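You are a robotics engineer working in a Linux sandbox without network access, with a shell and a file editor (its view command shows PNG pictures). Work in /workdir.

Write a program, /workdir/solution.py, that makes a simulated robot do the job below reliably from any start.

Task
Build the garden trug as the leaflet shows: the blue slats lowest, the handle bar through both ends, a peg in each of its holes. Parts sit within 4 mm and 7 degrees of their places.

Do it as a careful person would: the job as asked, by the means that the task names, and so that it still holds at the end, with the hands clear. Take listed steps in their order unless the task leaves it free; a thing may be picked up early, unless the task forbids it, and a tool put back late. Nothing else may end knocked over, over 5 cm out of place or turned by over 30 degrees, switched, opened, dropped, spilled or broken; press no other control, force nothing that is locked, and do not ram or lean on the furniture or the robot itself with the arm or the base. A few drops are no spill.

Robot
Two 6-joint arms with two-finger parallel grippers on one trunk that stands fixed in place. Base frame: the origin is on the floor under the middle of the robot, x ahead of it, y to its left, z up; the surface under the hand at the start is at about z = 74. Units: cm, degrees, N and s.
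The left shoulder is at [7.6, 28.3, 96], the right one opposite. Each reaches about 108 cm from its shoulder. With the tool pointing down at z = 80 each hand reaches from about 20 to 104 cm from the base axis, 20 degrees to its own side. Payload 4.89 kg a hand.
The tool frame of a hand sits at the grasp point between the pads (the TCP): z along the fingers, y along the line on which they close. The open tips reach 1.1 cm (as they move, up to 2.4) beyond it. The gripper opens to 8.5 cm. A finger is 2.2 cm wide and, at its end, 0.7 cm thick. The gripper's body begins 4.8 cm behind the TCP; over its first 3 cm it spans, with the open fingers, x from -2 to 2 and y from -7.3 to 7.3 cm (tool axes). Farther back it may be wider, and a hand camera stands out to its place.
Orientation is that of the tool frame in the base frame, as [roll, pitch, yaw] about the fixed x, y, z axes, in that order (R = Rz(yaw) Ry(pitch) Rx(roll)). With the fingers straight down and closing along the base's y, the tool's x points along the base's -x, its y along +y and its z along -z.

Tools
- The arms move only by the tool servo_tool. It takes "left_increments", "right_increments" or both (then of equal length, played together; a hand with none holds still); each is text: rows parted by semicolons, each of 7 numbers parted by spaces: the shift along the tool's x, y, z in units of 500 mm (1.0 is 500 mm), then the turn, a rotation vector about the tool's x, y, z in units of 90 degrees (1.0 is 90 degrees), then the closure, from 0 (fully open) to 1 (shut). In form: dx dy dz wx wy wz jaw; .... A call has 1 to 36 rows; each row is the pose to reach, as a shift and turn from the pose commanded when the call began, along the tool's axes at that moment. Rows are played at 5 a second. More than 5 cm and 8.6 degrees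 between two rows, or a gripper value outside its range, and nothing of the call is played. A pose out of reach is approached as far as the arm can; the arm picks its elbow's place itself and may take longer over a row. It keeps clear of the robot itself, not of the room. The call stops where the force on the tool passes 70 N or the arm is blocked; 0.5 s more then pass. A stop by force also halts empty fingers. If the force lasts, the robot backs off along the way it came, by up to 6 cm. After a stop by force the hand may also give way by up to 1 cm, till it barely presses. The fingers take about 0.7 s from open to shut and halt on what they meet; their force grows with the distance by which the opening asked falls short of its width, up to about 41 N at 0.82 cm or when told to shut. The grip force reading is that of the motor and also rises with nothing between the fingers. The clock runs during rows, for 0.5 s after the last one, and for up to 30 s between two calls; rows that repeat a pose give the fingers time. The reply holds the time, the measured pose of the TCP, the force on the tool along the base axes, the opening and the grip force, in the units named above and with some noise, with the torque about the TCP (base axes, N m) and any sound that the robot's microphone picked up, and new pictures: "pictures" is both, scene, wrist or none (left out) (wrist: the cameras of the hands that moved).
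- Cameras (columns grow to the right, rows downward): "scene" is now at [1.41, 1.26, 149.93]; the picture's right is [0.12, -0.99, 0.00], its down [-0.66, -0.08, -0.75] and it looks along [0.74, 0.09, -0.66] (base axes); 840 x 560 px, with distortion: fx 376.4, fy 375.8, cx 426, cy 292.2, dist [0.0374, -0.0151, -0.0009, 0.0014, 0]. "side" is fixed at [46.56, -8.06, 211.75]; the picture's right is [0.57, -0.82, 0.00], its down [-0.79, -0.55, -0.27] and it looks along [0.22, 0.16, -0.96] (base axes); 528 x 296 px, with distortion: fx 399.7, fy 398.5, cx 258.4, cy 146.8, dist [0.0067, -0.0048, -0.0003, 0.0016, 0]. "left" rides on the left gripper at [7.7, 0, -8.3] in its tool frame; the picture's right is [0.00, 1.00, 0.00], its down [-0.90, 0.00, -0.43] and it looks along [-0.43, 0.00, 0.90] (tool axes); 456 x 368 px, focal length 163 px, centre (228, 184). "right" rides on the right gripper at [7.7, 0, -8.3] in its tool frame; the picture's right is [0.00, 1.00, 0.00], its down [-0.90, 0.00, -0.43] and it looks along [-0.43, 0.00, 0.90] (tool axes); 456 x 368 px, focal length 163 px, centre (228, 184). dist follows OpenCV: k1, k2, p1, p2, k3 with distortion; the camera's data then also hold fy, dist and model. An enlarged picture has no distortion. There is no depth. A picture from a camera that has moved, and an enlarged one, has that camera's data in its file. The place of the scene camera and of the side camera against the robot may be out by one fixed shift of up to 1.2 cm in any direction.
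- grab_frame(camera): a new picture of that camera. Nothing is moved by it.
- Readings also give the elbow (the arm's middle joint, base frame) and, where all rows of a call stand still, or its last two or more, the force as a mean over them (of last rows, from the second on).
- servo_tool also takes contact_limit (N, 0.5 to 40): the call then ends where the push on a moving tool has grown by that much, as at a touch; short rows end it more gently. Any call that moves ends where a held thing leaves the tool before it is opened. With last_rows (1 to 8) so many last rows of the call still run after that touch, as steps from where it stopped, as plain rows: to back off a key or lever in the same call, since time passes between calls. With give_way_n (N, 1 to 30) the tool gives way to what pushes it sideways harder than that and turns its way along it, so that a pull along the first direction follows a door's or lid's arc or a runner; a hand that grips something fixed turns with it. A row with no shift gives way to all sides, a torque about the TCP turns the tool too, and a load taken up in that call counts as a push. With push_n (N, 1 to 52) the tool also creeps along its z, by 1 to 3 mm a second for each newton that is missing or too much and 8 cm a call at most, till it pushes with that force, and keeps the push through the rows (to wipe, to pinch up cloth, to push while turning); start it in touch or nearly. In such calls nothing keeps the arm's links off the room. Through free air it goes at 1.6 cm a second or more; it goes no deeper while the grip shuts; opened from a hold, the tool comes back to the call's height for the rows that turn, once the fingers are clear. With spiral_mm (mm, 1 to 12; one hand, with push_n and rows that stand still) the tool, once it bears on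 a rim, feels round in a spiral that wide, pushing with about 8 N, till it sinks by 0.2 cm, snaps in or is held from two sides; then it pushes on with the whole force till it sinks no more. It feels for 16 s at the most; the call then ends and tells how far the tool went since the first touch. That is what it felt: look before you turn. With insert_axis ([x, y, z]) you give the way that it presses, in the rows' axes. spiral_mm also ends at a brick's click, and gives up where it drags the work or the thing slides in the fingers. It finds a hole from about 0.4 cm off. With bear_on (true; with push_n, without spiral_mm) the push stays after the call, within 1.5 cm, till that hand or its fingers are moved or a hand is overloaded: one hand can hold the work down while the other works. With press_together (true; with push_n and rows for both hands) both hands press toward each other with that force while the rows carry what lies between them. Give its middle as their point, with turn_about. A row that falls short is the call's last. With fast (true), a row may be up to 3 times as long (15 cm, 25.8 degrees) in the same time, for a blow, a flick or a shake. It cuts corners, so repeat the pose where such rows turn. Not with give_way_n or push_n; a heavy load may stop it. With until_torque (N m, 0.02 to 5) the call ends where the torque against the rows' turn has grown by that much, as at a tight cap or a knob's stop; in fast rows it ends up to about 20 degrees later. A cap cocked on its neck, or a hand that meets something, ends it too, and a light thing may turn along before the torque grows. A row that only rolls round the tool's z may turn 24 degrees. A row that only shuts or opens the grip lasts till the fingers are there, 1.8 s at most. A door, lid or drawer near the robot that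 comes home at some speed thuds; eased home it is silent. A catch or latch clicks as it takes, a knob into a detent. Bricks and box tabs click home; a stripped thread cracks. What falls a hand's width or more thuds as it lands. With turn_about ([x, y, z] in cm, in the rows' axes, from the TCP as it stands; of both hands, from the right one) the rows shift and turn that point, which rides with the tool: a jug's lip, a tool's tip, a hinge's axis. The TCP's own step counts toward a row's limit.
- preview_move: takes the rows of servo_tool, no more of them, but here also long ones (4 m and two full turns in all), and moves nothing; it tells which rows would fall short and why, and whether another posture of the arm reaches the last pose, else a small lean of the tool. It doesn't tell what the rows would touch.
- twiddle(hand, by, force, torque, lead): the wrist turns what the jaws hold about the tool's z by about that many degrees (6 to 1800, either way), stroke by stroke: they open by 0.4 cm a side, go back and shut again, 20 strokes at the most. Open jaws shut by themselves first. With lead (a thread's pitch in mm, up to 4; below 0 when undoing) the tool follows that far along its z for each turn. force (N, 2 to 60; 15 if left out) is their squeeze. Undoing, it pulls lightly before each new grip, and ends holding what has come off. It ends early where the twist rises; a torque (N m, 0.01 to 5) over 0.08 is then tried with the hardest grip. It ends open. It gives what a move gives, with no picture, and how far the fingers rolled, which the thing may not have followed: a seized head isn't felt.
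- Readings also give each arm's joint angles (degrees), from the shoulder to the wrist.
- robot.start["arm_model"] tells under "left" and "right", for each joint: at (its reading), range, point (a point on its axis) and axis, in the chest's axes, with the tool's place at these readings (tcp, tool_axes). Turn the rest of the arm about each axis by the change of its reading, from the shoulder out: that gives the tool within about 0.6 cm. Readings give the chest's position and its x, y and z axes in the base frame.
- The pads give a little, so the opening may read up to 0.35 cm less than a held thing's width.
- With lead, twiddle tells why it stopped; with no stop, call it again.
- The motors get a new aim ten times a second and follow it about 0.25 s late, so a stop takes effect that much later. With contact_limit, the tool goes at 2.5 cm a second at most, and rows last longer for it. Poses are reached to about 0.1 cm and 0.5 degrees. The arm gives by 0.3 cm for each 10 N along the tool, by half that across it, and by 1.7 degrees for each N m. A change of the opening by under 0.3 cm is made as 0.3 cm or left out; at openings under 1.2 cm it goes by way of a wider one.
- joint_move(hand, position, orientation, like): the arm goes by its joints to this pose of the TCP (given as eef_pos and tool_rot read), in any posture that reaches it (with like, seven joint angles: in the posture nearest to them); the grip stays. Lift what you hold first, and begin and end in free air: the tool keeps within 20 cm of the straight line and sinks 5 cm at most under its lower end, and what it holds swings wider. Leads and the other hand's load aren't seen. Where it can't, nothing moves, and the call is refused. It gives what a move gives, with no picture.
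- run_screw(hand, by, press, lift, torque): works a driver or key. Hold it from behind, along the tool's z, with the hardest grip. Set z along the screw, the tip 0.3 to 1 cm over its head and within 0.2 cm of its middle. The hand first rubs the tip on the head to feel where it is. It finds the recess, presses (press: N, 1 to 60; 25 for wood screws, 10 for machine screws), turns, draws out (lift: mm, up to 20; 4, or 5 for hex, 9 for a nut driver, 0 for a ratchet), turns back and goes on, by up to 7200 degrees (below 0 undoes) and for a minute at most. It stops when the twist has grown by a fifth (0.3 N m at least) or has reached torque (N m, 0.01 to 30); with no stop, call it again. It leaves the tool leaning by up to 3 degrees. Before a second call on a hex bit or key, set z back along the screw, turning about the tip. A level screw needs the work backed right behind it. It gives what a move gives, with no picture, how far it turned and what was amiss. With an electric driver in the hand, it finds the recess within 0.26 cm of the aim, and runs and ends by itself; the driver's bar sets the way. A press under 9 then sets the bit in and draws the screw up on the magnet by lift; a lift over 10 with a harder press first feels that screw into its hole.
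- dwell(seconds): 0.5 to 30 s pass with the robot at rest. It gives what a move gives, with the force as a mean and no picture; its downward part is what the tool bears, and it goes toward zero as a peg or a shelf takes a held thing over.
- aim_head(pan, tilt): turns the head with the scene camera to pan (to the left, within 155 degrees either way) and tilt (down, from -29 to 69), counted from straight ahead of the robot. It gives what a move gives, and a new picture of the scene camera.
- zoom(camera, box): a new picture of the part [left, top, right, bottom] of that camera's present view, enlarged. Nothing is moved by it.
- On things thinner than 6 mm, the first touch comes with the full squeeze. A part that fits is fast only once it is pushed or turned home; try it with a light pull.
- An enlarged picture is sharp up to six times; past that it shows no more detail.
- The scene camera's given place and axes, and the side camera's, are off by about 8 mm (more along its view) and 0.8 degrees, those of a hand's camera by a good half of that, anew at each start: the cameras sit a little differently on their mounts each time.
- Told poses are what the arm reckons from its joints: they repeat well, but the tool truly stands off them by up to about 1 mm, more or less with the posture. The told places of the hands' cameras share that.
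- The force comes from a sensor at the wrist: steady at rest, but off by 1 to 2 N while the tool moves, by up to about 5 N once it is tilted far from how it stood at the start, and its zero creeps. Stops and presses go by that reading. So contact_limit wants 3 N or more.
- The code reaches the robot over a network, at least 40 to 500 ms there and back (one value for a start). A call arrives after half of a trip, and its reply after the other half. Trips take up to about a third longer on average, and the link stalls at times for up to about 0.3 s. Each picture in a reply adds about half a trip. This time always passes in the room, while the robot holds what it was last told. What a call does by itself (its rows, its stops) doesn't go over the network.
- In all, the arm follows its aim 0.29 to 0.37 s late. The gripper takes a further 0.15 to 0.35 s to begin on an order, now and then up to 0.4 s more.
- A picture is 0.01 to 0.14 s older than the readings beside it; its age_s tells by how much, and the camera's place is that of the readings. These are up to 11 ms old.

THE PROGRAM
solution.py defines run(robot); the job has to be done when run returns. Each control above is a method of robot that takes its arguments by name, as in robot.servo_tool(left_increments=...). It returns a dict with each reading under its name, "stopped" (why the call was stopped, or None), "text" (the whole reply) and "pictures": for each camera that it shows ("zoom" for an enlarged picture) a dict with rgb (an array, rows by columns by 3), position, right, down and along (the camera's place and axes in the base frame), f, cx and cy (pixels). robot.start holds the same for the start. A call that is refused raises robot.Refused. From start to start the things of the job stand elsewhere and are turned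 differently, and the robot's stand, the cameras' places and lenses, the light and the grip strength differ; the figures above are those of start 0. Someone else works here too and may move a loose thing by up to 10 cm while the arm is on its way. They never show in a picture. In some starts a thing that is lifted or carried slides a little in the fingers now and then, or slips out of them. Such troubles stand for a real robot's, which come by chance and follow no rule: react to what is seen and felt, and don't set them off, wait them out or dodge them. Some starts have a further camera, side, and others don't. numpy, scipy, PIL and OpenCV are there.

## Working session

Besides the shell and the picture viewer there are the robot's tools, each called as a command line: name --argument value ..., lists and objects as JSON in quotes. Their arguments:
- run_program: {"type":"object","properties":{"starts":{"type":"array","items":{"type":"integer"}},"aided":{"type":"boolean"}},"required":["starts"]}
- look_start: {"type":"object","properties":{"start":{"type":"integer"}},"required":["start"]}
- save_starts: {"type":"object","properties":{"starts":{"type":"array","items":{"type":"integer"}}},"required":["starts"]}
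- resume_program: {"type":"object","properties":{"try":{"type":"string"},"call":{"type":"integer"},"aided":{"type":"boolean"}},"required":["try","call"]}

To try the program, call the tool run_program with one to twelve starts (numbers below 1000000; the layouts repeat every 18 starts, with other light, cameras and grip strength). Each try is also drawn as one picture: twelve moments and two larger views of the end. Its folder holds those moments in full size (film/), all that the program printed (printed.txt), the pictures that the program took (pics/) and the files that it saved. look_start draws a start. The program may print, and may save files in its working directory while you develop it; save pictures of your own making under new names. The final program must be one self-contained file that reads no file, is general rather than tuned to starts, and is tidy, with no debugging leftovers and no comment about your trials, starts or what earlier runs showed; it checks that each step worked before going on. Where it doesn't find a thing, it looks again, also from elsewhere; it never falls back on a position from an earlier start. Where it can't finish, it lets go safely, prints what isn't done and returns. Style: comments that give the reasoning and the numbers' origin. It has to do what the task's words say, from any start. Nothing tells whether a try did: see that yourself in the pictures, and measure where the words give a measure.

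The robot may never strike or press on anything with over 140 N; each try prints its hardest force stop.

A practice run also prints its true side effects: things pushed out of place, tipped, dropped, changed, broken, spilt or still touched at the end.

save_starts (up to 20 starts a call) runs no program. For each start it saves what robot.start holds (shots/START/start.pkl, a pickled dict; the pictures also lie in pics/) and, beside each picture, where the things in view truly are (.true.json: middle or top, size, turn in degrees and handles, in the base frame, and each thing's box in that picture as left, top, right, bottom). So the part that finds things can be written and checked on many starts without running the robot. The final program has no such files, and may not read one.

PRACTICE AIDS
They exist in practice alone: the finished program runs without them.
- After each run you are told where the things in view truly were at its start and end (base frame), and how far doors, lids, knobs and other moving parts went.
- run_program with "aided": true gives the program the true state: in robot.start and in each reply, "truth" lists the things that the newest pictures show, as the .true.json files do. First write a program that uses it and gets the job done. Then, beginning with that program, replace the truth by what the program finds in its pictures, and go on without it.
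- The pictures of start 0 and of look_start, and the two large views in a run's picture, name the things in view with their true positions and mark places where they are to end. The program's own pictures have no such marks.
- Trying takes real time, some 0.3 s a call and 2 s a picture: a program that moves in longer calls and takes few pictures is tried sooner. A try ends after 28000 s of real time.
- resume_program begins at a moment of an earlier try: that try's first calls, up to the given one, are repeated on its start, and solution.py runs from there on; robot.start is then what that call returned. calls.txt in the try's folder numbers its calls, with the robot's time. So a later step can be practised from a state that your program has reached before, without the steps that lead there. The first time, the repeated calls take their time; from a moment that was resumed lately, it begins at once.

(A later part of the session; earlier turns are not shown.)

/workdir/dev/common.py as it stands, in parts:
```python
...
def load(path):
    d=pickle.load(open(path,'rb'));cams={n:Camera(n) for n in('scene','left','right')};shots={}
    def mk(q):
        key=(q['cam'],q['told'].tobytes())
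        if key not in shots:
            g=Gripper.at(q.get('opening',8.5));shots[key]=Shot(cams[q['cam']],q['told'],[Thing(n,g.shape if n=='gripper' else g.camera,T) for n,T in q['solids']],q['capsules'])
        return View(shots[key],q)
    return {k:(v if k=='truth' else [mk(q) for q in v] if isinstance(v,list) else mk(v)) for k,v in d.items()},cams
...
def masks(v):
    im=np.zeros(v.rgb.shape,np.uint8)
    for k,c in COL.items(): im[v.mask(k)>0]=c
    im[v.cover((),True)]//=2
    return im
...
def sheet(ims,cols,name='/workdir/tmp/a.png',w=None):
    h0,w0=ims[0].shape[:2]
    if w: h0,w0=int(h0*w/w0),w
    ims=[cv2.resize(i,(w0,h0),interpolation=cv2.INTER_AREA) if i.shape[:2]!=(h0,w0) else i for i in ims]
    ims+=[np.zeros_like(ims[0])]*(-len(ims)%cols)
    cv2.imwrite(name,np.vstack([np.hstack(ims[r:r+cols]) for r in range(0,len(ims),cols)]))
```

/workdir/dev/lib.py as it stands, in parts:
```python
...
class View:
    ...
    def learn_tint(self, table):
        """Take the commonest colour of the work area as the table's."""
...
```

```bash
cd /workdir && cat src/a_geometry.py src/b_body.py
```

```text
"""Build the garden trug: blue slats, plain slats, handle bar, pegs, in the leaflet's order.

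The fits are tight (under 1 mm of play) and the frame is loose and light, so it slides away
before the wrist sensor feels much. The work is therefore guided by sight: wire models of the
parts are fitted to the edges in enlarged pictures. The same fit first calibrates the cameras,
with the frame as the gauge, and later measures each held part against its place, just before
it goes in. Force only guards the last centimetres.

Units are cm, degrees and N. A pose is a 4 x 4 matrix in the base frame.
"""
import itertools

import cv2
import numpy as np
from scipy.ndimage import gaussian_filter1d
from scipy.spatial import ConvexHull
from scipy.spatial.transform import Rotation

HANDS = ("left", "right")
UP = np.array([0.0, 0.0, 1.0])


class Trouble(Exception):
    """A step did not work out; the message says what was seen or felt."""


# --------------------------------------------------------------------------------------------
# Poses
# --------------------------------------------------------------------------------------------

def pose(axes=np.eye(3), place=(0, 0, 0)):
    T = np.eye(4)
    T[:3, :3], T[:3, 3] = axes, place
    return T


def shift(x=0.0, y=0.0, z=0.0):
    return pose(place=(x, y, z))


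def turn(axis, degrees):
    i, j = {"x": (1, 2), "y": (2, 0), "z": (0, 1)}[axis]
    T = np.eye(4)
    T[i, i] = T[j, j] = np.cos(np.radians(degrees))
    T[j, i] = np.sin(np.radians(degrees))
    T[i, j] = -T[j, i]
    return T


def inv(T):
    return pose(T[:3, :3].T, -T[:3, :3].T @ T[:3, 3])


def put(T, points):
    return np.asarray(points, float) @ T[:3, :3].T + T[:3, 3]


def twist(six):
    """The pose of a shift and a rotation vector (degrees)."""
    return pose(Rotation.from_rotvec(six[3:], degrees=True).as_matrix(), six[:3])


def between(A, B):
    """The shift and rotation vector, along A's axes, that lead from A to B."""
    D = inv(A) @ B
    return np.r_[D[:3, 3], Rotation.from_matrix(D[:3, :3]).as_rotvec(degrees=True)]


def apart(A, B):
    """Distance and angle between two poses."""
    six = between(A, B)
    return norm(six[:3]), norm(six[3:])


def norm(vectors):
    return np.linalg.norm(vectors, axis=-1)


def unit(vectors):
    return vectors / np.maximum(norm(vectors), 1e-9)[..., None]


def dot(a, b):
    return (a * b).sum(-1)


def heading(T):
    return np.degrees(np.arctan2(T[1, 0], T[0, 0]))


def steps(A, B, length, angle):
    """Poses after A up to B, on a straight line, no farther apart than length and angle."""
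    six = between(A, B)
    count = int(max(norm(six[:3]) / length, norm(six[3:]) / angle)) + 1
    return [A @ twist(six * k / count) for k in range(1, count + 1)]


# --------------------------------------------------------------------------------------------
# Shapes
# --------------------------------------------------------------------------------------------

def box(xs, ys, zs):
    return np.array(list(itertools.product(xs, ys, zs)), float)


def ring(radius, z, x=0.0, count=16):
    angles = np.arange(count) * 2 * np.pi / count
    return np.c_[x + radius * np.cos(angles), radius * np.sin(angles), np.full(count, z)]


class Shape:
    """A union of convex pieces, each given by its corners, and the rims of its holes.

    Points strewn along its edges serve to match it with pictures and to test for collisions.
    `turns` leave the shape as it is; `grain` is the pitch of the grid on which it is sought.
    """

    def __init__(self, pieces, colour=None, rims=(), step=0.4, turns=(), grain=0.8):
        self.pieces, self.colour, self.grain = pieces, colour, grain
        self.turns = [np.eye(4), *turns]
        self.corners = np.vstack(pieces)
        self.middle = (self.corners.min(0) + self.corners.max(0)) / 2
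        self.radius = norm(self.corners - self.middle).max()
        planes, edges = [], []
        for corners in pieces:
            hull = ConvexHull(corners)
            planes.append(np.unique(hull.equations.round(5), axis=0))
            for k, m in itertools.product(range(len(hull.simplices)), range(3)):
                other = hull.neighbors[k, m]
                faces = hull.equations[[k, other], :3]
                if other > k and faces[0] @ faces[1] < 0.9995:
                    edges.append((*corners[np.delete(hull.simplices[k], m)], *faces, 0))
        for loop, face in rims:
            edges += [(a, b, face, face, 1) for a, b in zip(loop, np.roll(loop, 1, 0))]
        self.planes = np.vstack(planes)
        self.firsts = np.cumsum([0] + [len(p) for p in planes[:-1]])
        rows = []
        for a, b, face_a, face_b, is_rim in edges:
            count = max(int(norm(b - a) / step + 0.6), is_rim)
            rows += [(*(a + (b - a) * (k + 0.5) / count), *unit(b - a), *face_a, *face_b, is_rim)
                     for k in range(count)]
        rows = np.array(rows)
        # Where two pieces meet, a face lies against the neighbour and its edges do not show.
        for face, other in ((slice(6, 9), slice(9, 12)), (slice(9, 12), slice(6, 9))):
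            n, m = rows[:, face], rows[:, other]
            probe = rows[:, :3] + 0.05 * n - 0.1 * (m - n * dot(m, n)[:, None])
            rows = rows[self.distance(probe) > 0]
        self.points, self.along, self.face_a, self.face_b = np.split(rows[:, :12], 4, axis=1)
        self.is_rim = rows[:, 12] > 0

    def distance(self, points):
        """Signed distance of the points from the surface; a little short near edges."""
        heights = points @ self.planes[:, :3].T + self.planes[:, 3]
        return np.maximum.reduceat(heights, self.firsts, axis=1).min(1)

    def hides(self, points, eye):
        """Whether the line from each point to the eye passes through a piece."""
        near = points @ self.planes[:, :3].T + self.planes[:, 3]
        far = self.planes[:, :3] @ eye + self.planes[:, 3]
        cut = near / np.where(near == far, 1e-9, near - far)
        enter = np.where(near > 0, np.where(far > 0, 2.0, cut), 0.0)
        leave = np.where((near <= 0) & (far > 0), cut, 1.0)
        return (np.maximum.reduceat(enter, self.firsts, axis=1)
                < np.minimum.reduceat(leave, self.firsts, axis=1)).any(1)

    def edges_seen(self, eye, creases=True):
        """Indices of the edge points that show from the eye: outlines, rims, square creases."""
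        sight = unit(eye - self.points)
        a, b = dot(sight, self.face_a), dot(sight, self.face_b)
        shown = a * b < 0
        if creases:
            sharp = self.is_rim | (dot(self.face_a, self.face_b) < 0.3)
            shown |= sharp & (np.minimum(a, b) > 0.15)
        index = np.flatnonzero(shown)
        lifted = self.points[index] + 0.02 * (self.face_a[index] + self.face_b[index])
        return index[~self.hides(lifted, eye)]

    def flanks(self, eye, inward, outward, count=70):
        """Pairs of points just inside and just outside the outline, as seen from the eye."""
        index = self.edges_seen(eye, creases=False)
        index = index[::max(1, len(index) // (2 * count))]
        points = self.points[index]
        out = unit(np.cross(self.along[index], eye - points))
        out *= np.sign(dot(out, self.face_a[index] + self.face_b[index]))[:, None]
        inner, outer = points - inward * out, points + outward * out
        keep = self.hides(2 * inner - eye, eye) & ~self.hides(2 * outer - eye, eye)
        return inner[keep], outer[keep]


# The parts' sizes, as measured in close pictures of the hand cameras (to about 0.3 mm).
# Frame: x along its length, y across, z up from its underside.
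WALL_IN, WALL_OUT, WALL_TOP = 10.8, 12.0, 18.0
FLOOR, RAIL_TOP, GROOVE_Y = 1.2, 8.8, 4.7
WINDOW_Z, WINDOW_HALF = 15.0, 1.07
# Slat, bar and peg have their origin in the middle; x is the length of slat and bar.
SLAT_HALF = (10.7, 0.45, 1.9)
BAR_HALF, BAR_SIDE, BORE_X = 15.2, 1.0, 12.95
PEG_HALF, PEG_NECK, HEAD_RADIUS = 2.5, 0.3, 0.8
RACK_FLOOR, RACK_TOP = 0.6, 1.8
HALF_TURNS = [turn(axis, 180) for axis in "xyz"]


def frame_shape():
    pieces, rims = [box((-WALL_IN, WALL_IN), (-5.96, 5.96), (0, FLOOR))], []
    for end in (-1, 1):
        # An end wall is 12 wide up to z = 9.6 and tapers to 5.2; its edges have a 1.5 mm bevel.
        layers = ((WALL_IN, 0.15), (WALL_IN + 0.15, 0), (WALL_OUT - 0.15, 0), (WALL_OUT, 0.15))
        pieces.append(np.array([(end * x, side * y, z) for x, cut in layers for side in (-1, 1)
                                for y, z in ((5.97 - cut, cut), (5.97 - cut, 9.6 - 0.2 * cut),
                                             (2.6 - 0.65 * cut, WALL_TOP - cut))]))
        # Two rails, 1 deep and chamfered at the top, make each groove.
        for side, (back, face) in itertools.product((-1, 1), ((3.4, 4.17), (5.98, 5.23))):
            section = ((back, FLOOR), (face, FLOOR), (face, RAIL_TOP - 0.2),
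                       (face + 0.16 * np.sign(back - face), RAIL_TOP), (back, RAIL_TOP))
            pieces.append(np.array([(end * x, side * y, z) for x in (9.8, WALL_IN)
                                    for y, z in section]))
        for x, facing in ((WALL_IN, -end), (WALL_OUT, end)):
            square = WINDOW_HALF * np.array([(0, -1, -1), (0, 1, -1), (0, 1, 1), (0, -1, 1)])
            rims.append((square + (end * x, 0, WINDOW_Z), (facing, 0, 0)))
    return Shape(pieces, "wood", rims, turns=[turn("z", 180)], grain=1.2)


def slat_shape(colour):
    # The saw marks make the faces look 0.2 mm thinner than they grip; the bevel is 0.8 mm.
    half = np.array(SLAT_HALF) - (0, 0.02, 0)
    slabs = [box(*[(-h, h) for h in half - 0.08 * (1 - axis)]) for axis in np.eye(3)]
    return Shape([np.vstack(slabs)], colour, step=0.25, turns=HALF_TURNS)


def bar_shape():
    # Both tips taper by 2.8 mm over the last 4 mm. The bores' edge lies 1.2 mm down a countersink.
    body = box((0.4 - BAR_HALF, BAR_HALF - 0.4), (-BAR_SIDE, BAR_SIDE), (-BAR_SIDE, BAR_SIDE))
    tips = box((-BAR_HALF, BAR_HALF), (-0.72, 0.72), (-0.72, 0.72))
    rims = [(ring(0.46, side * (BAR_SIDE - 0.01), end * BORE_X, 12), (0, 0, side))
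            for end in (-1, 1) for side in (-1, 1)]
    return Shape([np.vstack([body, tips])], "wood", rims, step=0.3, turns=HALF_TURNS)


def peg_shape():
    head = np.vstack([ring(0.68, PEG_HALF), ring(HEAD_RADIUS, PEG_HALF - 0.12),
                      ring(HEAD_RADIUS, PEG_NECK + 0.05), ring(0.75, PEG_NECK)])
    shank = np.vstack([ring(0.39, PEG_NECK), ring(0.39, 0.25 - PEG_HALF), ring(0.27, -PEG_HALF)])
    return Shape([head, shank], "red", step=0.15, grain=0.4)


FRAME, BAR, PEG = frame_shape(), bar_shape(), peg_shape()
BLUE_SLAT, PLAIN_SLAT = slat_shape("blue"), slat_shape("wood")
# Things that are only to be kept clear of: a slat's share of its rack, the block with two peg
# holes, and the leaflet, a 42 x 29.7 sheet that leans back by 27 degrees on a stand (its x runs
# along its lower edge, its y to the back).
RACK = Shape([box((-7, 7), (-0.5, 0.5), (0, RACK_FLOOR)), box((-7, 7), (0.5, 1.7), (0, RACK_TOP)),
              box((-7, 7), (-1.7, -0.5), (0, RACK_TOP))], "brown", step=1.0)
BLOCK = Shape([box((-4.6, 4.6), (-1.6, 1.6), (0, 3.4))], "brown", turns=[turn("z", 180)])
SHEET = Shape([put(turn("x", -27), box((-21, 21), (0, 0.2), (0.1, 29.7)))], "white", step=0.8,
              grain=2.0)
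LEAFLET = Shape([np.vstack([SHEET.corners, box((-21, 21), (19.3,), (0,))])], "white", step=2.0)


class Thing:
    """Something in the room, with the pose at which it is believed to be."""

    def __init__(self, name, shape, where):
        self.name, self.shape, self.pose = name, shape, where

    @property
    def middle(self):
        return put(self.pose, self.shape.middle)

    @property
    def corners(self):
        return put(self.pose, self.shape.corners)

    def distance(self, points):
        return self.shape.distance(put(inv(self.pose), points))

    def hides(self, points, eye):
        # Only lines that come within the bounding sphere need the full test.
        hidden = line_distance(self.middle, points, eye) < self.shape.radius
        if hidden.any():
            local = inv(self.pose)
            hidden[hidden] = self.shape.hides(put(local, points[hidden]), put(local, eye))
        return hidden


def line_distance(points, a, b):
    """Distance of the points from the line segments a-b (either may be one or many)."""
    share = np.clip(dot(points - a, b - a) / np.maximum(dot(b - a, b - a), 1e-9), 0, 1)
    return norm(points - a - share[..., None] * (b - a))


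# --------------------------------------------------------------------------------------------
# The robot's body
# --------------------------------------------------------------------------------------------

FULL_OPENING = 8.5
# The hand camera's told place in the tool frame: tilted by 25.5 degrees toward the fingers.
MOUNT = shift(7.69, 0, -8.365) @ turn("y", -25.5) @ turn("z", 90)
# Fingers down, camera toward the robot.
DOWN = turn("y", 180)


def fingertip(opening):
    """How far the tips reach beyond the TCP: 1.1 open and 2.4 shut, on the links' arc."""
    return 2.4 - 1.3 * (opening / FULL_OPENING) ** 2


class Gripper:
    """Boxes round the gripper at one opening, from the task's figures and from pictures."""
    made = {}

    @classmethod
    def at(cls, opening):
        opening = round(opening * 4) / 4
        if opening not in cls.made:
            cls.made[opening] = cls(opening)
        return cls.made[opening]

    def __init__(self, opening):
        tip, pad = fingertip(opening), opening / 2
        pieces = []
        for side in (-1, 1):
            def slab(half_width, inner, outer, z):
                return box((-half_width, half_width), (side * inner, side * outer), (z,))
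            pieces.append(np.vstack([slab(1.1, pad, pad + 0.75, tip),
                                     slab(1.1, pad, pad + 1.4, tip - 1.8),
                                     slab(1.1, pad, pad + 1.6, tip - 3.8)]))
            pieces.append(np.vstack([slab(1.4, pad + 0.3, pad + 2.0, tip - 3.8),
                                     slab(1.9, pad + 0.3, pad + 3.2, tip - 5.2),
                                     slab(2.0, 0.0, max(6.3, pad + 3.1), -7.0),
                                     slab(2.0, 0.0, 7.0, -10.0)]))
        pieces.append(np.vstack([box((-2, 2), (-3, 3), (-5.5,)), ring(3.9, -8.5, count=8),
                                 ring(4.2, -15.0, count=8)]))
        pieces.append(box((-6.2, -3.0), (-1.8, 1.8), (-14.5, -8.5)))
        self.shape = Shape(pieces, step=0.7)
        housing = put(MOUNT, box((-1.5, 1.5), (-1.5, 1.5), (-2.9, 0.1)))
        bracket = np.vstack([put(MOUNT, box((-0.8, 0.8), (0,), (-2.4, -1.0))),
                             box((3.0,), (-0.8, 0.8), (-14.0, -12.0))])
        self.camera = Shape([housing, bracket], step=0.7)
        self.points = np.vstack([self.shape.points, self.shape.corners,
                                 self.camera.points, self.camera.corners])


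class Linkage:
    """Where an arm's joints are for a pose of its tool, in the posture that it starts in."""

    def __init__(self, start, hand):
        model = start["arm_model"][hand]
        chest = pose(np.array(start["chest axes"]).T, start["chest position"])
        joints = put(chest, model["point"])
        sideways = chest[:3, :3] @ model["axis"][1]
        self.base = joints[0]
        self.offsets = (joints - self.base) @ sideways
        flat = joints - self.offsets[:, None] * sideways
        self.upper, self.fore = norm(flat[3] - flat[1]), norm(flat[4] - flat[3])
        tcp, along = put(chest, model["tcp"]), chest[:3, :3] @ model["tool_axes"][2]
        self.tool = (tcp - joints[5]) @ along
        self.wrist = norm(tcp - self.tool * along - joints[5])

    def solve(self, T):
        """(spare reach, last joint's angle, capsules round the links), or None out of reach."""
        along = T[:3, 2]
        hub = T[:3, 3] - self.tool * along
        dx, dy = (hub - self.base)[:2]
        if np.hypot(dx, dy) < 25:
            return None
        pan = np.arctan2(dy, dx) - np.arcsin(self.offsets[5] / np.hypot(dx, dy))
        out = np.array([np.cos(pan), np.sin(pan), 0])
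        sideways = np.array([-out[1], out[0], 0])
        forward = np.array([along[2] * -out[0], along[2] * -out[1], along @ out])
        # A tool within 17 degrees of the sideways axis locks the wrist.
        if norm(forward) < 0.3:
            return None
        forward = unit(forward)
        knuckle = hub - self.wrist * forward
        span = knuckle - self.offsets[5] * sideways - self.base
        length = norm(span)
        spare = self.upper + self.fore - length
        if spare <= 0 or length < 25:
            return None
        share = (self.upper ** 2 - self.fore ** 2 + length ** 2) / (2 * length)
        rise = (span @ out * UP - span[2] * out) / length
        elbow = self.base + share * span / length + np.sqrt(self.upper ** 2 - share ** 2) * rise
        end = self.base + span
        inward = np.sign(self.offsets[5]) * sideways
        capsules = [(self.base + 13.8 * inward, elbow + 13.8 * inward, 6.5),
                    (elbow - 2 * inward, elbow + 15 * inward, 6.5), (elbow, end, 5.0),
                    (end - 2 * inward, knuckle, 4.6), (knuckle - 3 * forward, hub, 4.6),
                    (hub - 3 * along, hub + 10 * along, 4.4)]
        roll = np.degrees(np.arctan2(T[:3, 1] @ forward, -T[:3, 0] @ forward))
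        return spare, roll, capsules
```

```bash
cd /workdir && cat src/c_vision.py
```

```text
# --------------------------------------------------------------------------------------------
# Seeing
# --------------------------------------------------------------------------------------------

# The stretch of table that the arms can work on: x from, x to, y from, y to.
AREA = (42.0, 112.0, -50.0, 72.0)
# How far a pose may be off, as shifts and turns: fixed, and for a thing at rest on the table.
FIXED = (1e-4,) * 6
RESTING = (2.0, 2.0, 0.04, 0.05, 0.05, 10.0)


class Camera:
    """What is learnt about a camera: how it sits on its mount, and how it renders the table."""

    def __init__(self, name):
        self.name, self.error, self.tint = name, np.eye(4), None


class Shot:
    """A camera at one place, with the parts of the robot that may stand in its way."""

    def __init__(self, camera, told, solids=(), capsules=()):
        self.camera, self.told, self.solids, self.capsules = camera, told, solids, capsules
        self.error = np.eye(4)

    @property
    def pose(self):
        return self.told @ self.camera.error @ self.error

    def hides(self, points, things=()):
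        eye, hidden = self.pose[:3, 3], np.zeros(len(points), bool)
        for thing in (*self.solids, *things):
            hidden |= thing.hides(points, eye)
        for a, b, radius in self.capsules:
            beads = np.linspace(a, b, int(norm(b - a) / 3) + 2)
            hidden |= line_distance(beads[:, None], points, eye).min(0) < radius
        return hidden


class View:
    """One picture, free of distortion."""

    def __init__(self, shot, picture):
        self.shot, self.rgb = shot, picture["rgb"].astype(np.float32)
        # The told centre counts from a pixel's corner, array indices from its middle.
        self.f, self.centre = picture["f"], np.array([picture["cx"], picture["cy"]]) - 0.5
        self.size = np.array(self.rgb.shape[1::-1])
        self.masks = None

    def project(self, points):
        local = put(inv(self.shot.pose), points)
        depth = local[..., 2]
        return self.centre + self.f * local[..., :2] / np.maximum(depth, 0.5)[..., None], depth

    def contains(self, pixels, depth, border=5):
        return (depth > 2) & ((pixels > border) & (pixels < self.size - 1 - border)).all(-1)

    def shows(self, points, things=()):
        return self.contains(*self.project(points)) & ~self.shot.hides(points, things)

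    def on_plane(self, pixels, height):
        """Where the rays through the pixels meet a level plane (nan if they do not)."""
        T = self.shot.pose
        rays = np.c_[(pixels - self.centre) / self.f, np.ones(len(pixels))] @ T[:3, :3].T
        return T[:3, 3] + rays * ((height - T[2, 3]) / np.where(rays[:, 2] < -0.05, rays[:, 2],
                                                                np.nan))[:, None]

    def chroma(self):
        """Log ratios of red and of blue to green, which shading leaves alone, and the green."""
        red, green, blue = np.moveaxis(cv2.GaussianBlur(self.rgb, (0, 0), 0.8) + 3, 2, 0)
        return np.log(red / green), np.log(blue / green), green

    def learn_tint(self, table):
        """Take the commonest colour of the work area as the table's."""
        pixels = np.mgrid[0:self.size[0]:4, 0:self.size[1]:4].reshape(2, -1).T
        points = self.on_plane(pixels, table)
        keep = in_area(points, 10)
        pixels = pixels[keep][~self.shot.hides(points[keep])]
        values = np.stack(self.chroma(), -1)[pixels[:, 1], pixels[:, 0]]
        # The green paint is less red than anything else that covers much of the picture.
        values = values[(values[:, 0] < np.percentile(values[:, 0], 65)) & (values[:, 2] > 40)]
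        tint = np.median(values, axis=0)
        for _ in range(3):
            tint = np.median(values[norm(values[:, :2] - tint[:2]) < 0.1], axis=0)
        self.shot.camera.tint = tint

    def mask(self, colour):
        """Which pixels have that colour. Colours count from the table's: that takes out the
        camera's cast. The limits lie midway between the clusters that the materials form."""
        if self.masks is None:
            red, blue, light = self.chroma()
            tint = self.shot.camera.tint
            red, blue = red - tint[0], blue - tint[1]
            table = np.hypot(red, blue) < 0.07
            light = light / (np.median(light[table]) if table.mean() > 0.1 else tint[2])
            warm = (red > 0.14) & (red < 0.6) & (red - blue > 0.12)
            brown = warm & (light < 0.9) & (red + 1.3 * blue > 0.3 * light - 0.03)
            masks = {"red": red >= 0.6, "brown": brown, "wood": warm & ~brown & (light > 0.2),
                     "blue": (blue - red > 0.16) & (blue > 0.13) & (light > 0.25),
                     "white": (abs(red - blue) < 0.13) & (red + blue > 0.13) & (light > 1.05)}
            self.masks = {name: m.astype(np.float32) for name, m in masks.items()}
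            # The leaflet's drawings and whatever stands before it leave gaps in its white.
            for patch in cv2.findContours(masks["white"].astype(np.uint8), cv2.RETR_EXTERNAL,
                                          cv2.CHAIN_APPROX_SIMPLE)[0]:
                cv2.fillConvexPoly(self.masks["white"], cv2.convexHull(patch), 1.0)
        return self.masks[colour]

    def cover(self, things, robot=False):
        """Which pixels the things, and if asked the robot, take up."""
        image = np.zeros(self.size[::-1], np.uint8)
        blobs = [put(thing.pose, piece) for thing in (*things, *(self.shot.solids if robot else ()))
                 for piece in thing.shape.pieces]
        ball = unit(box((-1, 0, 1), (-1, 0, 1), (-1, 0, 1)))
        for a, b, radius in self.shot.capsules if robot else ():
            beads = np.linspace(a, b, 5)
            blobs += [np.vstack([p + radius * ball, q + radius * ball])
                      for p, q in zip(beads, beads[1:])]
        for blob in blobs:
            pixels, depth = self.project(blob)
            if (depth > 1).sum() >= 3:
                outline = cv2.convexHull(np.clip(pixels[depth > 1], -2e4, 2e4).astype(np.int32))
                cv2.fillConvexPoly(image, outline, 1)
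        return cv2.dilate(image, np.ones((3, 3))) > 0

    def evidence(self, colour, known):
        """1 where the colour shows unexplained, 0 where something known may hide it, else -1."""
        image = np.where(self.cover(known), 0.0, -1.0)
        same = self.cover([thing for thing in known if thing.shape.colour == colour])
        image[(self.mask(colour) > 0) & ~same] = 1.0
        image[self.cover((), robot=True) & ((image < 0) | (colour == "blue"))] = 0.0
        return np.pad(cv2.GaussianBlur(image.astype(np.float32), (0, 0), 1.0), 1)

    def read(self, evidence, points):
        """The evidence at the points; 0 outside the picture."""
        pixels = np.clip(self.project(points)[0] + 1.5, 0, self.size + 1).astype(int)
        return evidence[pixels[..., 1], pixels[..., 0]]


def in_area(points, margin=0.0):
    return ((points[..., 0] > AREA[0] + margin) & (points[..., 0] < AREA[1] - margin)
            & (points[..., 1] > AREA[2] + margin) & (points[..., 1] < AREA[3] - margin))


class Search:
    """Finds a shape by its colour: inside its outline the colour shows, just outside it not."""

    def __init__(self, shape, views, known):
        self.shape, self.views, self.known = shape, views, known
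        self.evidence = [view.evidence(shape.colour, known) for view in views]
        # Coarse grids hit a large shape only roughly, so its flanks lie farther from the outline.
        self.inward, self.outward = 0.45 * shape.grain, shape.grain

    def scores(self, poses, scale=1.0):
        """From -1 to 1 for each of the poses, which have to be near one another."""
        total, weight = np.zeros(len(poses)), 1e-9
        centre = poses[len(poses) // 2]
        for view, evidence in zip(self.views, self.evidence):
            eye = put(inv(centre), view.shot.pose[:3, 3])
            flanks = self.shape.flanks(eye, self.inward * scale, self.outward * scale)
            if not len(flanks[0]):
                continue
            inner, outer = (view.read(evidence, flank @ poses[:, :3, :3].swapaxes(1, 2)
                                      + poses[:, None, :3, 3]) for flank in flanks)
            share = view.contains(*view.project(put(centre, flanks[0]))).mean()
            total += np.minimum(inner, (inner - outer) / 2).mean(1)
            weight += max(share, 0.25)
        return total / weight

    def climb(self, start, spread, rounds=6, count=160):
        """The best pose near start, by shrinking clouds of trials; spread is along base axes."""
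        random, best, spread = np.random.default_rng(0), start, np.array(spread, float)
        for _ in range(rounds):
            trials = random.normal(size=(count, 6)) * spread
            trials[count // 2] = 0
            scores = self.scores(self.moved(best, trials))
            elite = trials[np.argsort(-scores)[:max(6, count // 40)]]
            options = self.moved(best, np.array([elite.mean(0), elite[0]]))
            best = options[np.argmax(self.scores(options) + (0.02, 0))]
            spread = 0.35 * spread + 0.55 * elite.std(0)
        return best, self.scores(best[None])[0]

    def moved(self, T, sixes):
        turns = Rotation.from_rotvec(sixes[:, 3:], degrees=True).as_matrix()
        middle = put(T, self.shape.middle)
        poses = np.tile(T, (len(sixes), 1, 1))
        poses[:, :3, :3] = turns @ T[:3, :3]
        poses[:, :3, 3] = middle + sixes[:, :3] + turns @ (T[:3, 3] - middle)
        return poses

    def sweep(self, rests, area=AREA, keep=4):
        """The best few (score, pose) for the shape at rest anywhere in the area.

        A rest is its pose at x = y = 0 with the headings to try.
        """
        pitch = self.shape.grain
        grid = np.mgrid[area[0]:area[1]:pitch, area[2]:area[3]:pitch].reshape(2, -1).T
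        grid = np.c_[grid, np.zeros(len(grid))]
        found = []
        for rest, headings in rests:
            # The middle of the shape's first piece has to show its colour somewhere.
            key = self.shape.pieces[0].mean(0)
            seen = np.array([view.read(evidence, grid + (0, 0, put(rest, key)[2]))
                             for view, evidence in zip(self.views, self.evidence)])
            seeds = grid[(seen.max(0) > 0.3) & (seen.mean(0) > -0.2)]
            cells = np.floor(seeds[:, 0] / 25) * 100 + np.floor(seeds[:, 1] / 20)
            for cell, yaw in itertools.product(np.unique(cells), headings):
                turned = turn("z", yaw) @ rest
                poses = np.tile(turned, (np.sum(cells == cell), 1, 1))
                poses[:, :2, 3] += (seeds[cells == cell] - put(turned, key))[:, :2]
                scores = self.scores(poses)
                found += [(scores[k], poses[k]) for k in np.argsort(-scores)[:1]]
        found.sort(key=lambda entry: -entry[0])
        picks = []
        for _, T in found:
            if len(picks) < keep and all(differ(self.shape, T, P) > 3 * pitch for P in picks):
                picks.append(T)
        turning = np.degrees(0.6 * pitch / self.shape.radius)
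        climbed = [self.climb(T, (pitch, pitch, 0, 0, 0, turning), 4, 80)[::-1] for T in picks]
        return sorted(climbed, key=lambda entry: -entry[0])


def nearest_twin(shape, T, target):
    """Of the poses that look the same as T, the one that is turned least from the target."""
    if shape is PEG:
        across = put(inv(T), T[:3, 3] + target[:3, 0])
        return T @ turn("z", np.degrees(np.arctan2(across[1], across[0])))
    return max((T @ twin for twin in shape.turns), key=lambda P: np.sum(P[:3, :3] * target[:3, :3]))


def differ(shape, A, B):
    """How far any corner of the shape lies apart between two poses."""
    return norm(put(nearest_twin(shape, A, B), shape.corners) - put(B, shape.corners)).max()


def find_edges(view, thing, others, reach):
    """Look across each visible edge of the thing, within reach (cm), for a step in colour.

    Returns how many edge points show and, for those with a step: the point in the thing's
    frame, the step's pixel, the edge's normal in the picture and the scatter to expect.
    """
    shape, eye = thing.shape, put(inv(thing.pose), view.shot.pose[:3, 3])
    index = shape.edges_seen(eye)
    outward = shape.face_a[index] + shape.face_b[index]
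    shown = view.shows(put(thing.pose, shape.points[index] + 0.03 * outward), others)
    index, outward = index[shown], outward[shown]
    points = shape.points[index]
    pixels, depth = view.project(put(thing.pose, points))
    along = view.project(put(thing.pose, points + 0.01 * shape.along[index]))[0] - pixels
    # An edge seen end on has no direction in the picture.
    keep = norm(along) > 0.003 * view.f / depth
    index, outward, points, pixels, depth, along = (
        a[keep] for a in (index, outward, points, pixels, depth, unit(along)))
    if len(index) < 3:
        return 0, None
    normal = np.c_[-along[:, 1], along[:, 0]]
    pointing = dot(view.project(put(thing.pose, points + 0.01 * outward))[0] - pixels, normal)
    normal[pointing < 0] *= -1
    scale = view.f / depth
    radius = np.clip(reach * scale, 1.6, 40)[:, None]
    offsets = np.arange(-2 * int(radius.max()) - 8, 2 * int(radius.max()) + 9) / 2

    def profile(image, sideways=0):
        spots = (pixels + sideways * along)[:, None] + normal[:, None] * offsets[:, None]
        return cv2.remap(image, spots.astype(np.float32), None, cv2.INTER_LINEAR,
                         borderMode=cv2.BORDER_REPLICATE)

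    colours = np.mean([profile(view.rgb, sideways) for sideways in (-2, -1, 0, 1, 2)], axis=0)
    slope = 2 * norm(gaussian_filter1d(colours, 1.6, axis=1, order=1))
    peak = (slope >= np.roll(slope, 1, 1)) & (slope > np.roll(slope, -1, 1)) & (slope > 4)
    # On an outline, favour the step at which the thing's own colour ends.
    own = profile(view.mask(shape.colour))
    ending = np.roll(own, 4, 1) - np.roll(own, -4, 1)
    sight = eye - points
    outline = dot(sight, shape.face_a[index]) * dot(sight, shape.face_b[index]) < 0
    merit = (np.sqrt(slope) * peak * (abs(offsets) <= radius) * np.exp(-(offsets / radius) ** 2)
             * np.where(outline[:, None], 2.5 ** ending, 1))
    rows = np.flatnonzero(merit.max(1) > 0)
    best = merit.argmax(1)[rows]
    a, b, c = (slope[rows, best + k] for k in (-1, 0, 1))
    found = offsets[best] + 0.25 * (a - c) / np.minimum(a - 2 * b + c, -1e-6)
    # Half a pixel of noise, and 0.25 mm by which the sawn edges stray from the model.
    return len(index), (points[rows], pixels[rows] + normal[rows] * found[:, None], normal[rows],
                        np.hypot(0.5, 0.025 * scale[rows]))


class Unknown:
    """A pose that a fit may change: an attribute of its owner, with a doubt about each of its
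    six freedoms. These are taken about the handle, a frame that rides with the pose."""

    def __init__(self, owner, attribute, doubt, handle=None, expected=None):
        self.owner, self.attribute, self.doubt = owner, attribute, np.array(doubt, float)
        self.handle = np.eye(4) if handle is None else inv(self.value) @ handle
        self.expected = (self.value if expected is None else expected) @ self.handle

    @property
    def value(self):
        return getattr(self.owner, self.attribute)

    def offset(self):
        return between(self.expected, self.value @ self.handle)

    def change(self, six):
        setattr(self.owner, self.attribute, self.value @ self.handle @ twist(six) @ inv(self.handle))


def loose(thing, doubt=RESTING, handle=None):
    """The thing's pose as an unknown; without a handle, about its middle along the base axes."""
    return Unknown(thing, "pose", doubt, shift(*thing.middle) if handle is None else handle)


def fit(views, things, unknowns, others, reaches=(0.45, 0.3, 0.18, 0.1)):
    """Change the unknowns (poses of things, errors of cameras and shots) until the things'
    edges lie on those in the views: robust Gauss-Newton steps, with a shrinking search.

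    Returns for each thing the share of its visible edge points that found their edge and the
    number of these points, and for each unknown's owner the doubt that is left.
    """
    slots = {id(u.owner): (u, slice(6 * k, 6 * k + 6)) for k, u in enumerate(unknowns)}
    prior = np.concatenate([u.doubt for u in unknowns]) ** -2
    for reach in reaches:
        shown, matches = {thing: 0 for thing in things}, []
        for view, thing in itertools.product(views, things):
            rest = [other for other in dict.fromkeys((*things, *others)) if other is not thing]
            count, match = find_edges(view, thing, rest, reach)
            shown[thing] += count
            if match:
                matches.append((view, thing, *match))
        for _ in range(3):
            curvature = np.diag(prior)
            gradient = prior * np.concatenate([u.offset() for u in unknowns])
            hits = {thing: 0 for thing in things}
            for view, thing, points, pixels, normal, scatter in matches:
                world, T = put(thing.pose, points), view.shot.pose
                seen, depth = view.project(world)
                error = dot(seen - pixels, normal) / scatter
                hits[thing] += np.sum(abs(error) < 2)
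                # How the error grows as a point moves, in base axes.
                pull = (np.c_[view.f * normal, -dot(seen - view.centre, normal)] @ T[:3, :3].T
                        / (depth * scatter)[:, None])
                jacobian = np.zeros((len(error), len(prior)))
                for owner, frame, sign in ((thing, thing.pose, 1), (view.shot, T, -1),
                                           (view.shot.camera, T @ inv(view.shot.error), -1)):
                    if id(owner) in slots:
                        unknown, slot = slots[id(owner)]
                        H = frame @ unknown.handle
                        local = pull @ H[:3, :3]
                        jacobian[:, slot] = sign * np.c_[
                            local, np.radians(np.cross(put(inv(H), world), local))]
                # Neighbours on an edge err together: about six count as one measurement.
                weight = 1 / (1 + (error / max(1.0, 10 * reach)) ** 2) / 6
                curvature += jacobian.T @ (jacobian * weight[:, None])
                gradient += jacobian.T @ (weight * error)
            step = -np.linalg.solve(curvature, gradient)
            for unknown, slot in slots.values():
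                unknown.change(step[slot])
    doubt = np.sqrt(np.diag(np.linalg.inv(curvature)))
    return ({thing: (hits[thing] / max(shown[thing], 1), shown[thing]) for thing in things},
            {unknown.owner: doubt[slot] for unknown, slot in slots.values()})
```

```bash
cd /workdir && cat src/d_arms.py; cat dev/build.sh; cat dev/common.py; cat dev/collect1.py; cat dev/t_det.py
```

```text
# --------------------------------------------------------------------------------------------
# Moving and taking pictures
# --------------------------------------------------------------------------------------------

class Arm:
    """One arm: its latest readings, its grip, and the thing in it."""

    def __init__(self, robot, name):
        self.name, self.side = name, 1 if name == "left" else -1
        self.linkage, self.camera = Linkage(robot.start, name), Camera(name)
        self.jaw, self.load, self.grip = 0.0, None, None
        self.note(robot.start)

    def note(self, reply):
        axes = Rotation.from_euler("xyz", reply[self.name + "_tool_rot"], degrees=True)
        self.pose = pose(axes.as_matrix(), reply[self.name + "_eef_pos"])
        self.opening = reply[self.name + "_width"]
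        self.force = np.array(reply[self.name + "_wrist_force"])
        if self.load:
            self.load.pose = self.pose @ self.grip

    def solids(self):
        gripper = Gripper.at(self.opening)
        return [Thing("gripper", gripper.shape, self.pose), Thing("camera", gripper.camera, self.pose)]

    def capsules(self):
        solution = self.linkage.solve(self.pose)
        return solution[2] if solution else []

    def lens(self, T):
        """Where the hand's camera is when the tool is at T."""
        return T @ MOUNT @ self.camera.error


class Rig:
    """The robot's controls, in poses and views."""

    def __init__(self, robot):
        self.robot = robot
        self.arms = [Arm(robot, name) for name in HANDS]
        self.head, self.head_picture = Camera("scene"), robot.start["pictures"]["scene"]
        self.shots = {}

    def other(self, arm):
        return self.arms[arm is self.arms[0]]

    def note(self, reply):
        self.shots = {}
        for arm in self.arms:
            arm.note(reply)
        return reply

    def play(self, arm, poses, **options):
        """Send the poses as rows. They count from the measured pose, so that the small steady
        error of the servos drops out. Returns why the robot stopped, if it did."""
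        for first in range(0, len(poses), 36):
            rows = [np.r_[between(arm.pose, T) / (50, 50, 50, 90, 90, 90), arm.jaw]
                    for T in poses[first:first + 36]]
            text = ";".join(" ".join(f"{value:.6f}" for value in row) for row in rows)
            try:
                reply = self.robot.servo_tool(**{arm.name + "_increments": text}, **options)
            except self.robot.Refused as refusal:
                raise Trouble(f"a move of the {arm.name} arm was refused: {refusal}")
            if self.note(reply)["stopped"]:
                return reply["stopped"]
        return None

    def move(self, arm, path, pace=3.0, **options):
        """Go through the poses of the path at pace cm a row, easing out of and into the ends."""
        poses = []
        for A, B in zip([arm.pose, *path], path):
            fine = steps(A, B, pace / 4, min(7.5, 3 * pace) / 4)
            picks = [k for k in range(1, len(fine) + 1)
                     if k % 4 == 0 or k in (1, len(fine) - 3, len(fine) - 1, len(fine))]
            poses += [fine[k - 1] for k in picks]
        return self.play(arm, poses + poses[-1:], **options)

    def set_opening(self, arm, opening):
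        """The opening falls evenly with the closure; 0 gives the hardest grip."""
        arm.jaw = float(np.clip(1 - opening / FULL_OPENING, 0, 1))
        self.play(arm, [arm.pose] * 3)

    def aim_head(self, target):
        x, y, z = target - self.head_picture["position"]
        reply = self.robot.aim_head(pan=float(np.degrees(np.arctan2(y, x))),
                                    tilt=float(np.degrees(np.arctan2(-z, np.hypot(x, y)))))
        self.head_picture = self.note(reply)["pictures"]["scene"]

    def blank(self, arm=None, T=None):
        """The view that a hand's camera (None: the head's) would have, without taking it."""
        arms = list(self.arms)
        solids = [solid for each in arms if each is not arm for solid in each.solids()]
        capsules = [capsule for each in arms if each is not arm for capsule in each.capsules()]
        if arm is None:
            shot = Shot(self.head, told_pose(self.head_picture), solids, capsules)
            return View(shot, self.head_picture)
        T = arm.pose if T is None else T
        solids.append(Thing("gripper", Gripper.at(arm.opening).shape, T))
        return View(Shot(arm.camera, T @ MOUNT, solids, capsules),
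                    self.robot.start["pictures"][arm.name])

    def look(self, arm, points, margin=1.5):
        """A picture from a hand's camera (None: the head's), enlarged round the points."""
        whole = self.blank(arm)
        pixels, depth = whole.project(points)
        border = margin * whole.f / np.maximum(depth, 5)[:, None]
        low = np.clip((pixels - border).min(0), 0, whole.size)
        high = np.clip((pixels + border).max(0), 0, whole.size)
        # Keep the picture's proportions; past six times there is no more detail.
        half = whole.size * np.clip(((high - low) / whole.size).max(), 1 / 6, 1) / 2
        middle = np.clip((low + high) / 2, half, whole.size - half)
        corners = [round(float(v)) for v in (*(middle - half), *(middle + half))]
        picture = self.robot.zoom(camera=whole.shot.camera.name, box=corners)["pictures"]["zoom"]
        if arm not in self.shots:
            # A picture's axes are told more finely than the tool's. A hand camera's place is
            # taken from the TCP, so that what it measures is in the terms that the arm moves in.
            told = told_pose(picture)
            if arm is not None:
                told = pose((told @ inv(MOUNT))[:3, :3], arm.pose[:3, 3]) @ MOUNT
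            whole.shot.told = told
            self.shots[arm] = whole.shot
        return View(self.shots[arm], picture)


def told_pose(picture):
    axes = Rotation.from_matrix(np.c_[picture["right"], picture["down"], picture["along"]])
    return pose(axes.as_matrix(), picture["position"])
#!/bin/bash
# usage: build.sh [extra files]  -> lib.py (library only) and solution.py
cd /workdir; cat src/[a-z]_*.py > dev/lib.py; cat dev/lib.py "$@" > solution.py
import sys; sys.path.insert(0,'/workdir/dev')
from lib import *
import pickle,time,glob
np.set_printoptions(precision=2,suppress=True,linewidth=180)
def load(path):
    d=pickle.load(open(path,'rb'));cams={n:Camera(n) for n in('scene','left','right')};shots={}
    def mk(q):
        key=(q['cam'],q['told'].tobytes())
        if key not in shots:
            g=Gripper.at(q.get('opening',8.5));shots[key]=Shot(cams[q['cam']],q['told'],[Thing(n,g.shape if n=='gripper' else g.camera,T) for n,T in q['solids']],q['capsules'])
        return View(shots[key],q)
    return {k:(v if k=='truth' else [mk(q) for q in v] if isinstance(v,list) else mk(v)) for k,v in d.items()},cams
COL=dict(red=(0,0,255),brown=(40,60,120),wood=(80,200,255),blue=(255,100,0),white=(255,255,255))
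def masks(v):
    im=np.zeros(v.rgb.shape,np.uint8)
    for k,c in COL.items(): im[v.mask(k)>0]=c
    im[v.cover((),True)]//=2
    return im
def overlay(v,things,others=(),k=1):
    im=cv2.resize(v.rgb[:,:,::-1].astype(np.uint8),None,fx=k,fy=k,interpolation=cv2.INTER_CUBIC)
    for t in things:
        i=t.shape.edges_seen(put(inv(t.pose),v.shot.pose[:3,3]));X=put(t.pose,t.shape.points[i]+.02*(t.shape.face_a[i]+t.shape.face_b[i]))
        X=X[v.shows(X,[o for o in (*things,*others) if o is not t])]
        for u in v.project(X)[0]: cv2.circle(im,tuple(np.round(((u+.5)*k-.5)*8).astype(int)),6,(255,0,255),-1,cv2.LINE_AA,3)
    return im
def sheet(ims,cols,name='/workdir/tmp/a.png',w=None):
    h0,w0=ims[0].shape[:2]
    if w: h0,w0=int(h0*w/w0),w
    ims=[cv2.resize(i,(w0,h0),interpolation=cv2.INTER_AREA) if i.shape[:2]!=(h0,w0) else i for i in ims]
    ims+=[np.zeros_like(ims[0])]*(-len(ims)%cols)
    cv2.imwrite(name,np.vstack([np.hstack(ims[r:r+cols]) for r in range(0,len(ims),cols)]))

import pickle
def run(robot):
    rig=Rig(robot); out={}
    t={o['name']:o for o in robot.start['truth']}
    out['truth']=robot.start['truth']
    for arm in rig.arms:
        print(rig.move(arm,[shift(45,arm.side*50,110)@DOWN]))
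    rig.aim_head(np.array([80,12,78.]))
    out['wide']=rig.look(None,box((20,130),(-150,150),(74,)))
    out['area']=rig.look(None,box((50,110),(-45,68),(74,100)),0)
    F=np.array(t['trug frame']['centre'])
    out['near']=[rig.look(None,box((F[0]-25,F[0]+20),(F[1]+a,F[1]+b),(74,92)),0) for a,b in((-48,3),(-3,48))]
    for arm in rig.arms:
        out[arm.name]=[]
        for yaw,lean,back in ((0,0,0),(70,15,0),(-70,15,0),(0,30,0)):
            R=turn('y',-lean)@turn('z',yaw)@DOWN
            P=F+(-4,0,2)
            for k in range(40):
                T=shift(*(P+(-16*np.sin(np.radians(lean))-k,0,17)))@R
                s=arm.linkage.solve(T)
                if s and s[0]>2 and T[0,3]<F[0]: break
            st=rig.move(arm,[T])
            print(arm.name,st,np.round(between(T,arm.pose),2))
            out[arm.name].append(rig.look(arm,F+box((-9,9),(-14,14),(-9,9)),2))
        rig.move(arm,[shift(45,arm.side*50,110)@DOWN])
    def dump(v): return dict(cam=v.shot.camera.name,told=v.shot.told,solids=[(s.name,s.pose) for s in v.shot.solids],capsules=v.shot.capsules,rgb=v.rgb.astype(np.uint8),f=v.f,cx=v.centre[0]+.5,cy=v.centre[1]+.5)
    pickle.dump({k:(v if k=='truth' else [dump(q) for q in v] if isinstance(v,list) else dump(v)) for k,v in out.items()},open('log.pkl','wb'))
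from common import *
import sys
ims=[]
for s in (1,2,9,10,13,15):
    d,cams=load(f'runs/004_start{s}/log.pkl');t0=time.time()
    d['area'].learn_tint(74);d['left'][0].learn_tint(74);d['right'][0].learn_tint(74)
    known=[];Z=74
    def get(name,shape,rests,views,n=1):
        for k in range(n):
            t1=time.time();c=Search(shape,views,known).sweep(rests)
            th=Thing(name,shape,c[0][1]);r,db=fit(views,[th],[loose(th)],known)
            print(s,name,np.array([q[0] for q in c]),c[0][1][:3,3],th.pose[:3,3],round(heading(th.pose),1),np.array(r[th]),round(time.time()-t1,1))
            known.append(th)
    V=[d['area']]
    get('leaflet',SHEET,[(shift(z=Z),range(-130,-50,5))],V)
    get('frame',FRAME,[(shift(z=Z),range(0,180,5))],V)
    V=[d['area']]+d['near']
    get('blue',BLUE_SLAT,[(shift(z=Z+2.5),range(0,180,4))],V,2)
    get('bar',BAR,[(shift(z=Z+1),range(0,180,3))],V)
    get('plain',PLAIN_SLAT,[(shift(z=Z+2.5),range(0,180,4))],V,2)
    get('block',BLOCK,[(shift(z=Z),range(0,180,10))],V)
    get('peg',PEG,[(shift(z=Z+2.5),[0])],V,2)
    ims.append(overlay(d['area'],known,k=2)[200:750,300:1300])
sheet(ims,2,w=900)
```

View /workdir/start0/pics/000_scene.png

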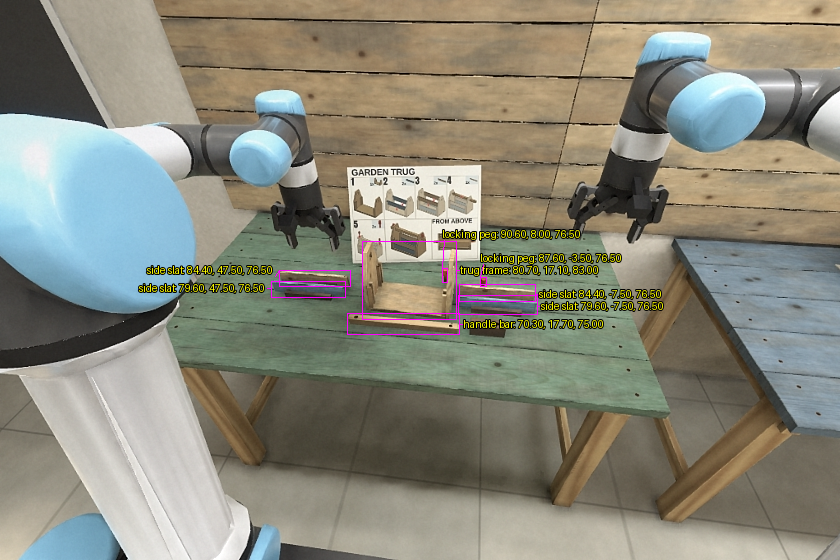

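```bash
cd /workdir && cat > dev/t_show.py <<'EOF'
from common import *
ims=[]
for s in (1,9,13,15):
    d,cams=load(f'runs/004_start{s}/log.pkl')
    d['area'].learn_tint(74)
    ims+= [d['area'].rgb[:,:,::-1].astype(np.uint8), masks(d['area'])]
sheet(ims,2,w=840)
for o in d['truth']: print(o)
EOF
python dev/t_show.py
```

```text
{'name': 'trug frame', 'centre': [79.5, 10.9, 83.0], 'size': [24.0, 12.0, 18.0], 'yaw': -90.0, 'tilt': 0, 'foot_top_z': [74.0, 92.0]}
{'name': 'side slat', 'centre': [84.6, 37.5, 76.5], 'size': [21.4, 0.9, 3.8], 'yaw': -90.0, 'tilt': 0, 'foot_top_z': [74.6, 78.4]}
{'name': 'side slat', 'centre': [84.6, -17.5, 76.5], 'size': [21.4, 0.9, 3.8], 'yaw': -90.0, 'tilt': 0, 'foot_top_z': [74.6, 78.4]}
{'name': 'side slat', 'centre': [89.4, 37.5, 76.5], 'size': [21.4, 0.9, 3.8], 'yaw': -90.0, 'tilt': 0, 'foot_top_z': [74.6, 78.4]}
{'name': 'side slat', 'centre': [89.4, -17.5, 76.5], 'size': [21.4, 0.9, 3.8], 'yaw': -90.0, 'tilt': 0, 'foot_top_z': [74.6, 78.4]}
{'name': 'handle bar', 'centre': [71.0, 10.0, 75.0], 'size': [30.4, 2.0, 2.0], 'yaw': -90.0, 'tilt': 0, 'foot_top_z': [74.0, 76.0]}
{'name': 'locking peg', 'centre': [64.0, -3.1, 76.5], 'size': [1.6, 1.6, 5.0], 'yaw': 164.0, 'tilt': 0, 'foot_top_z': [74.0, 79.0]}
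{'name': 'locking peg', 'centre': [93.5, 0.2, 76.5], 'size': [1.6, 1.6, 5.0], 'yaw': 16.0, 'tilt': 0, 'foot_top_z': [74.0, 79.0]}
```

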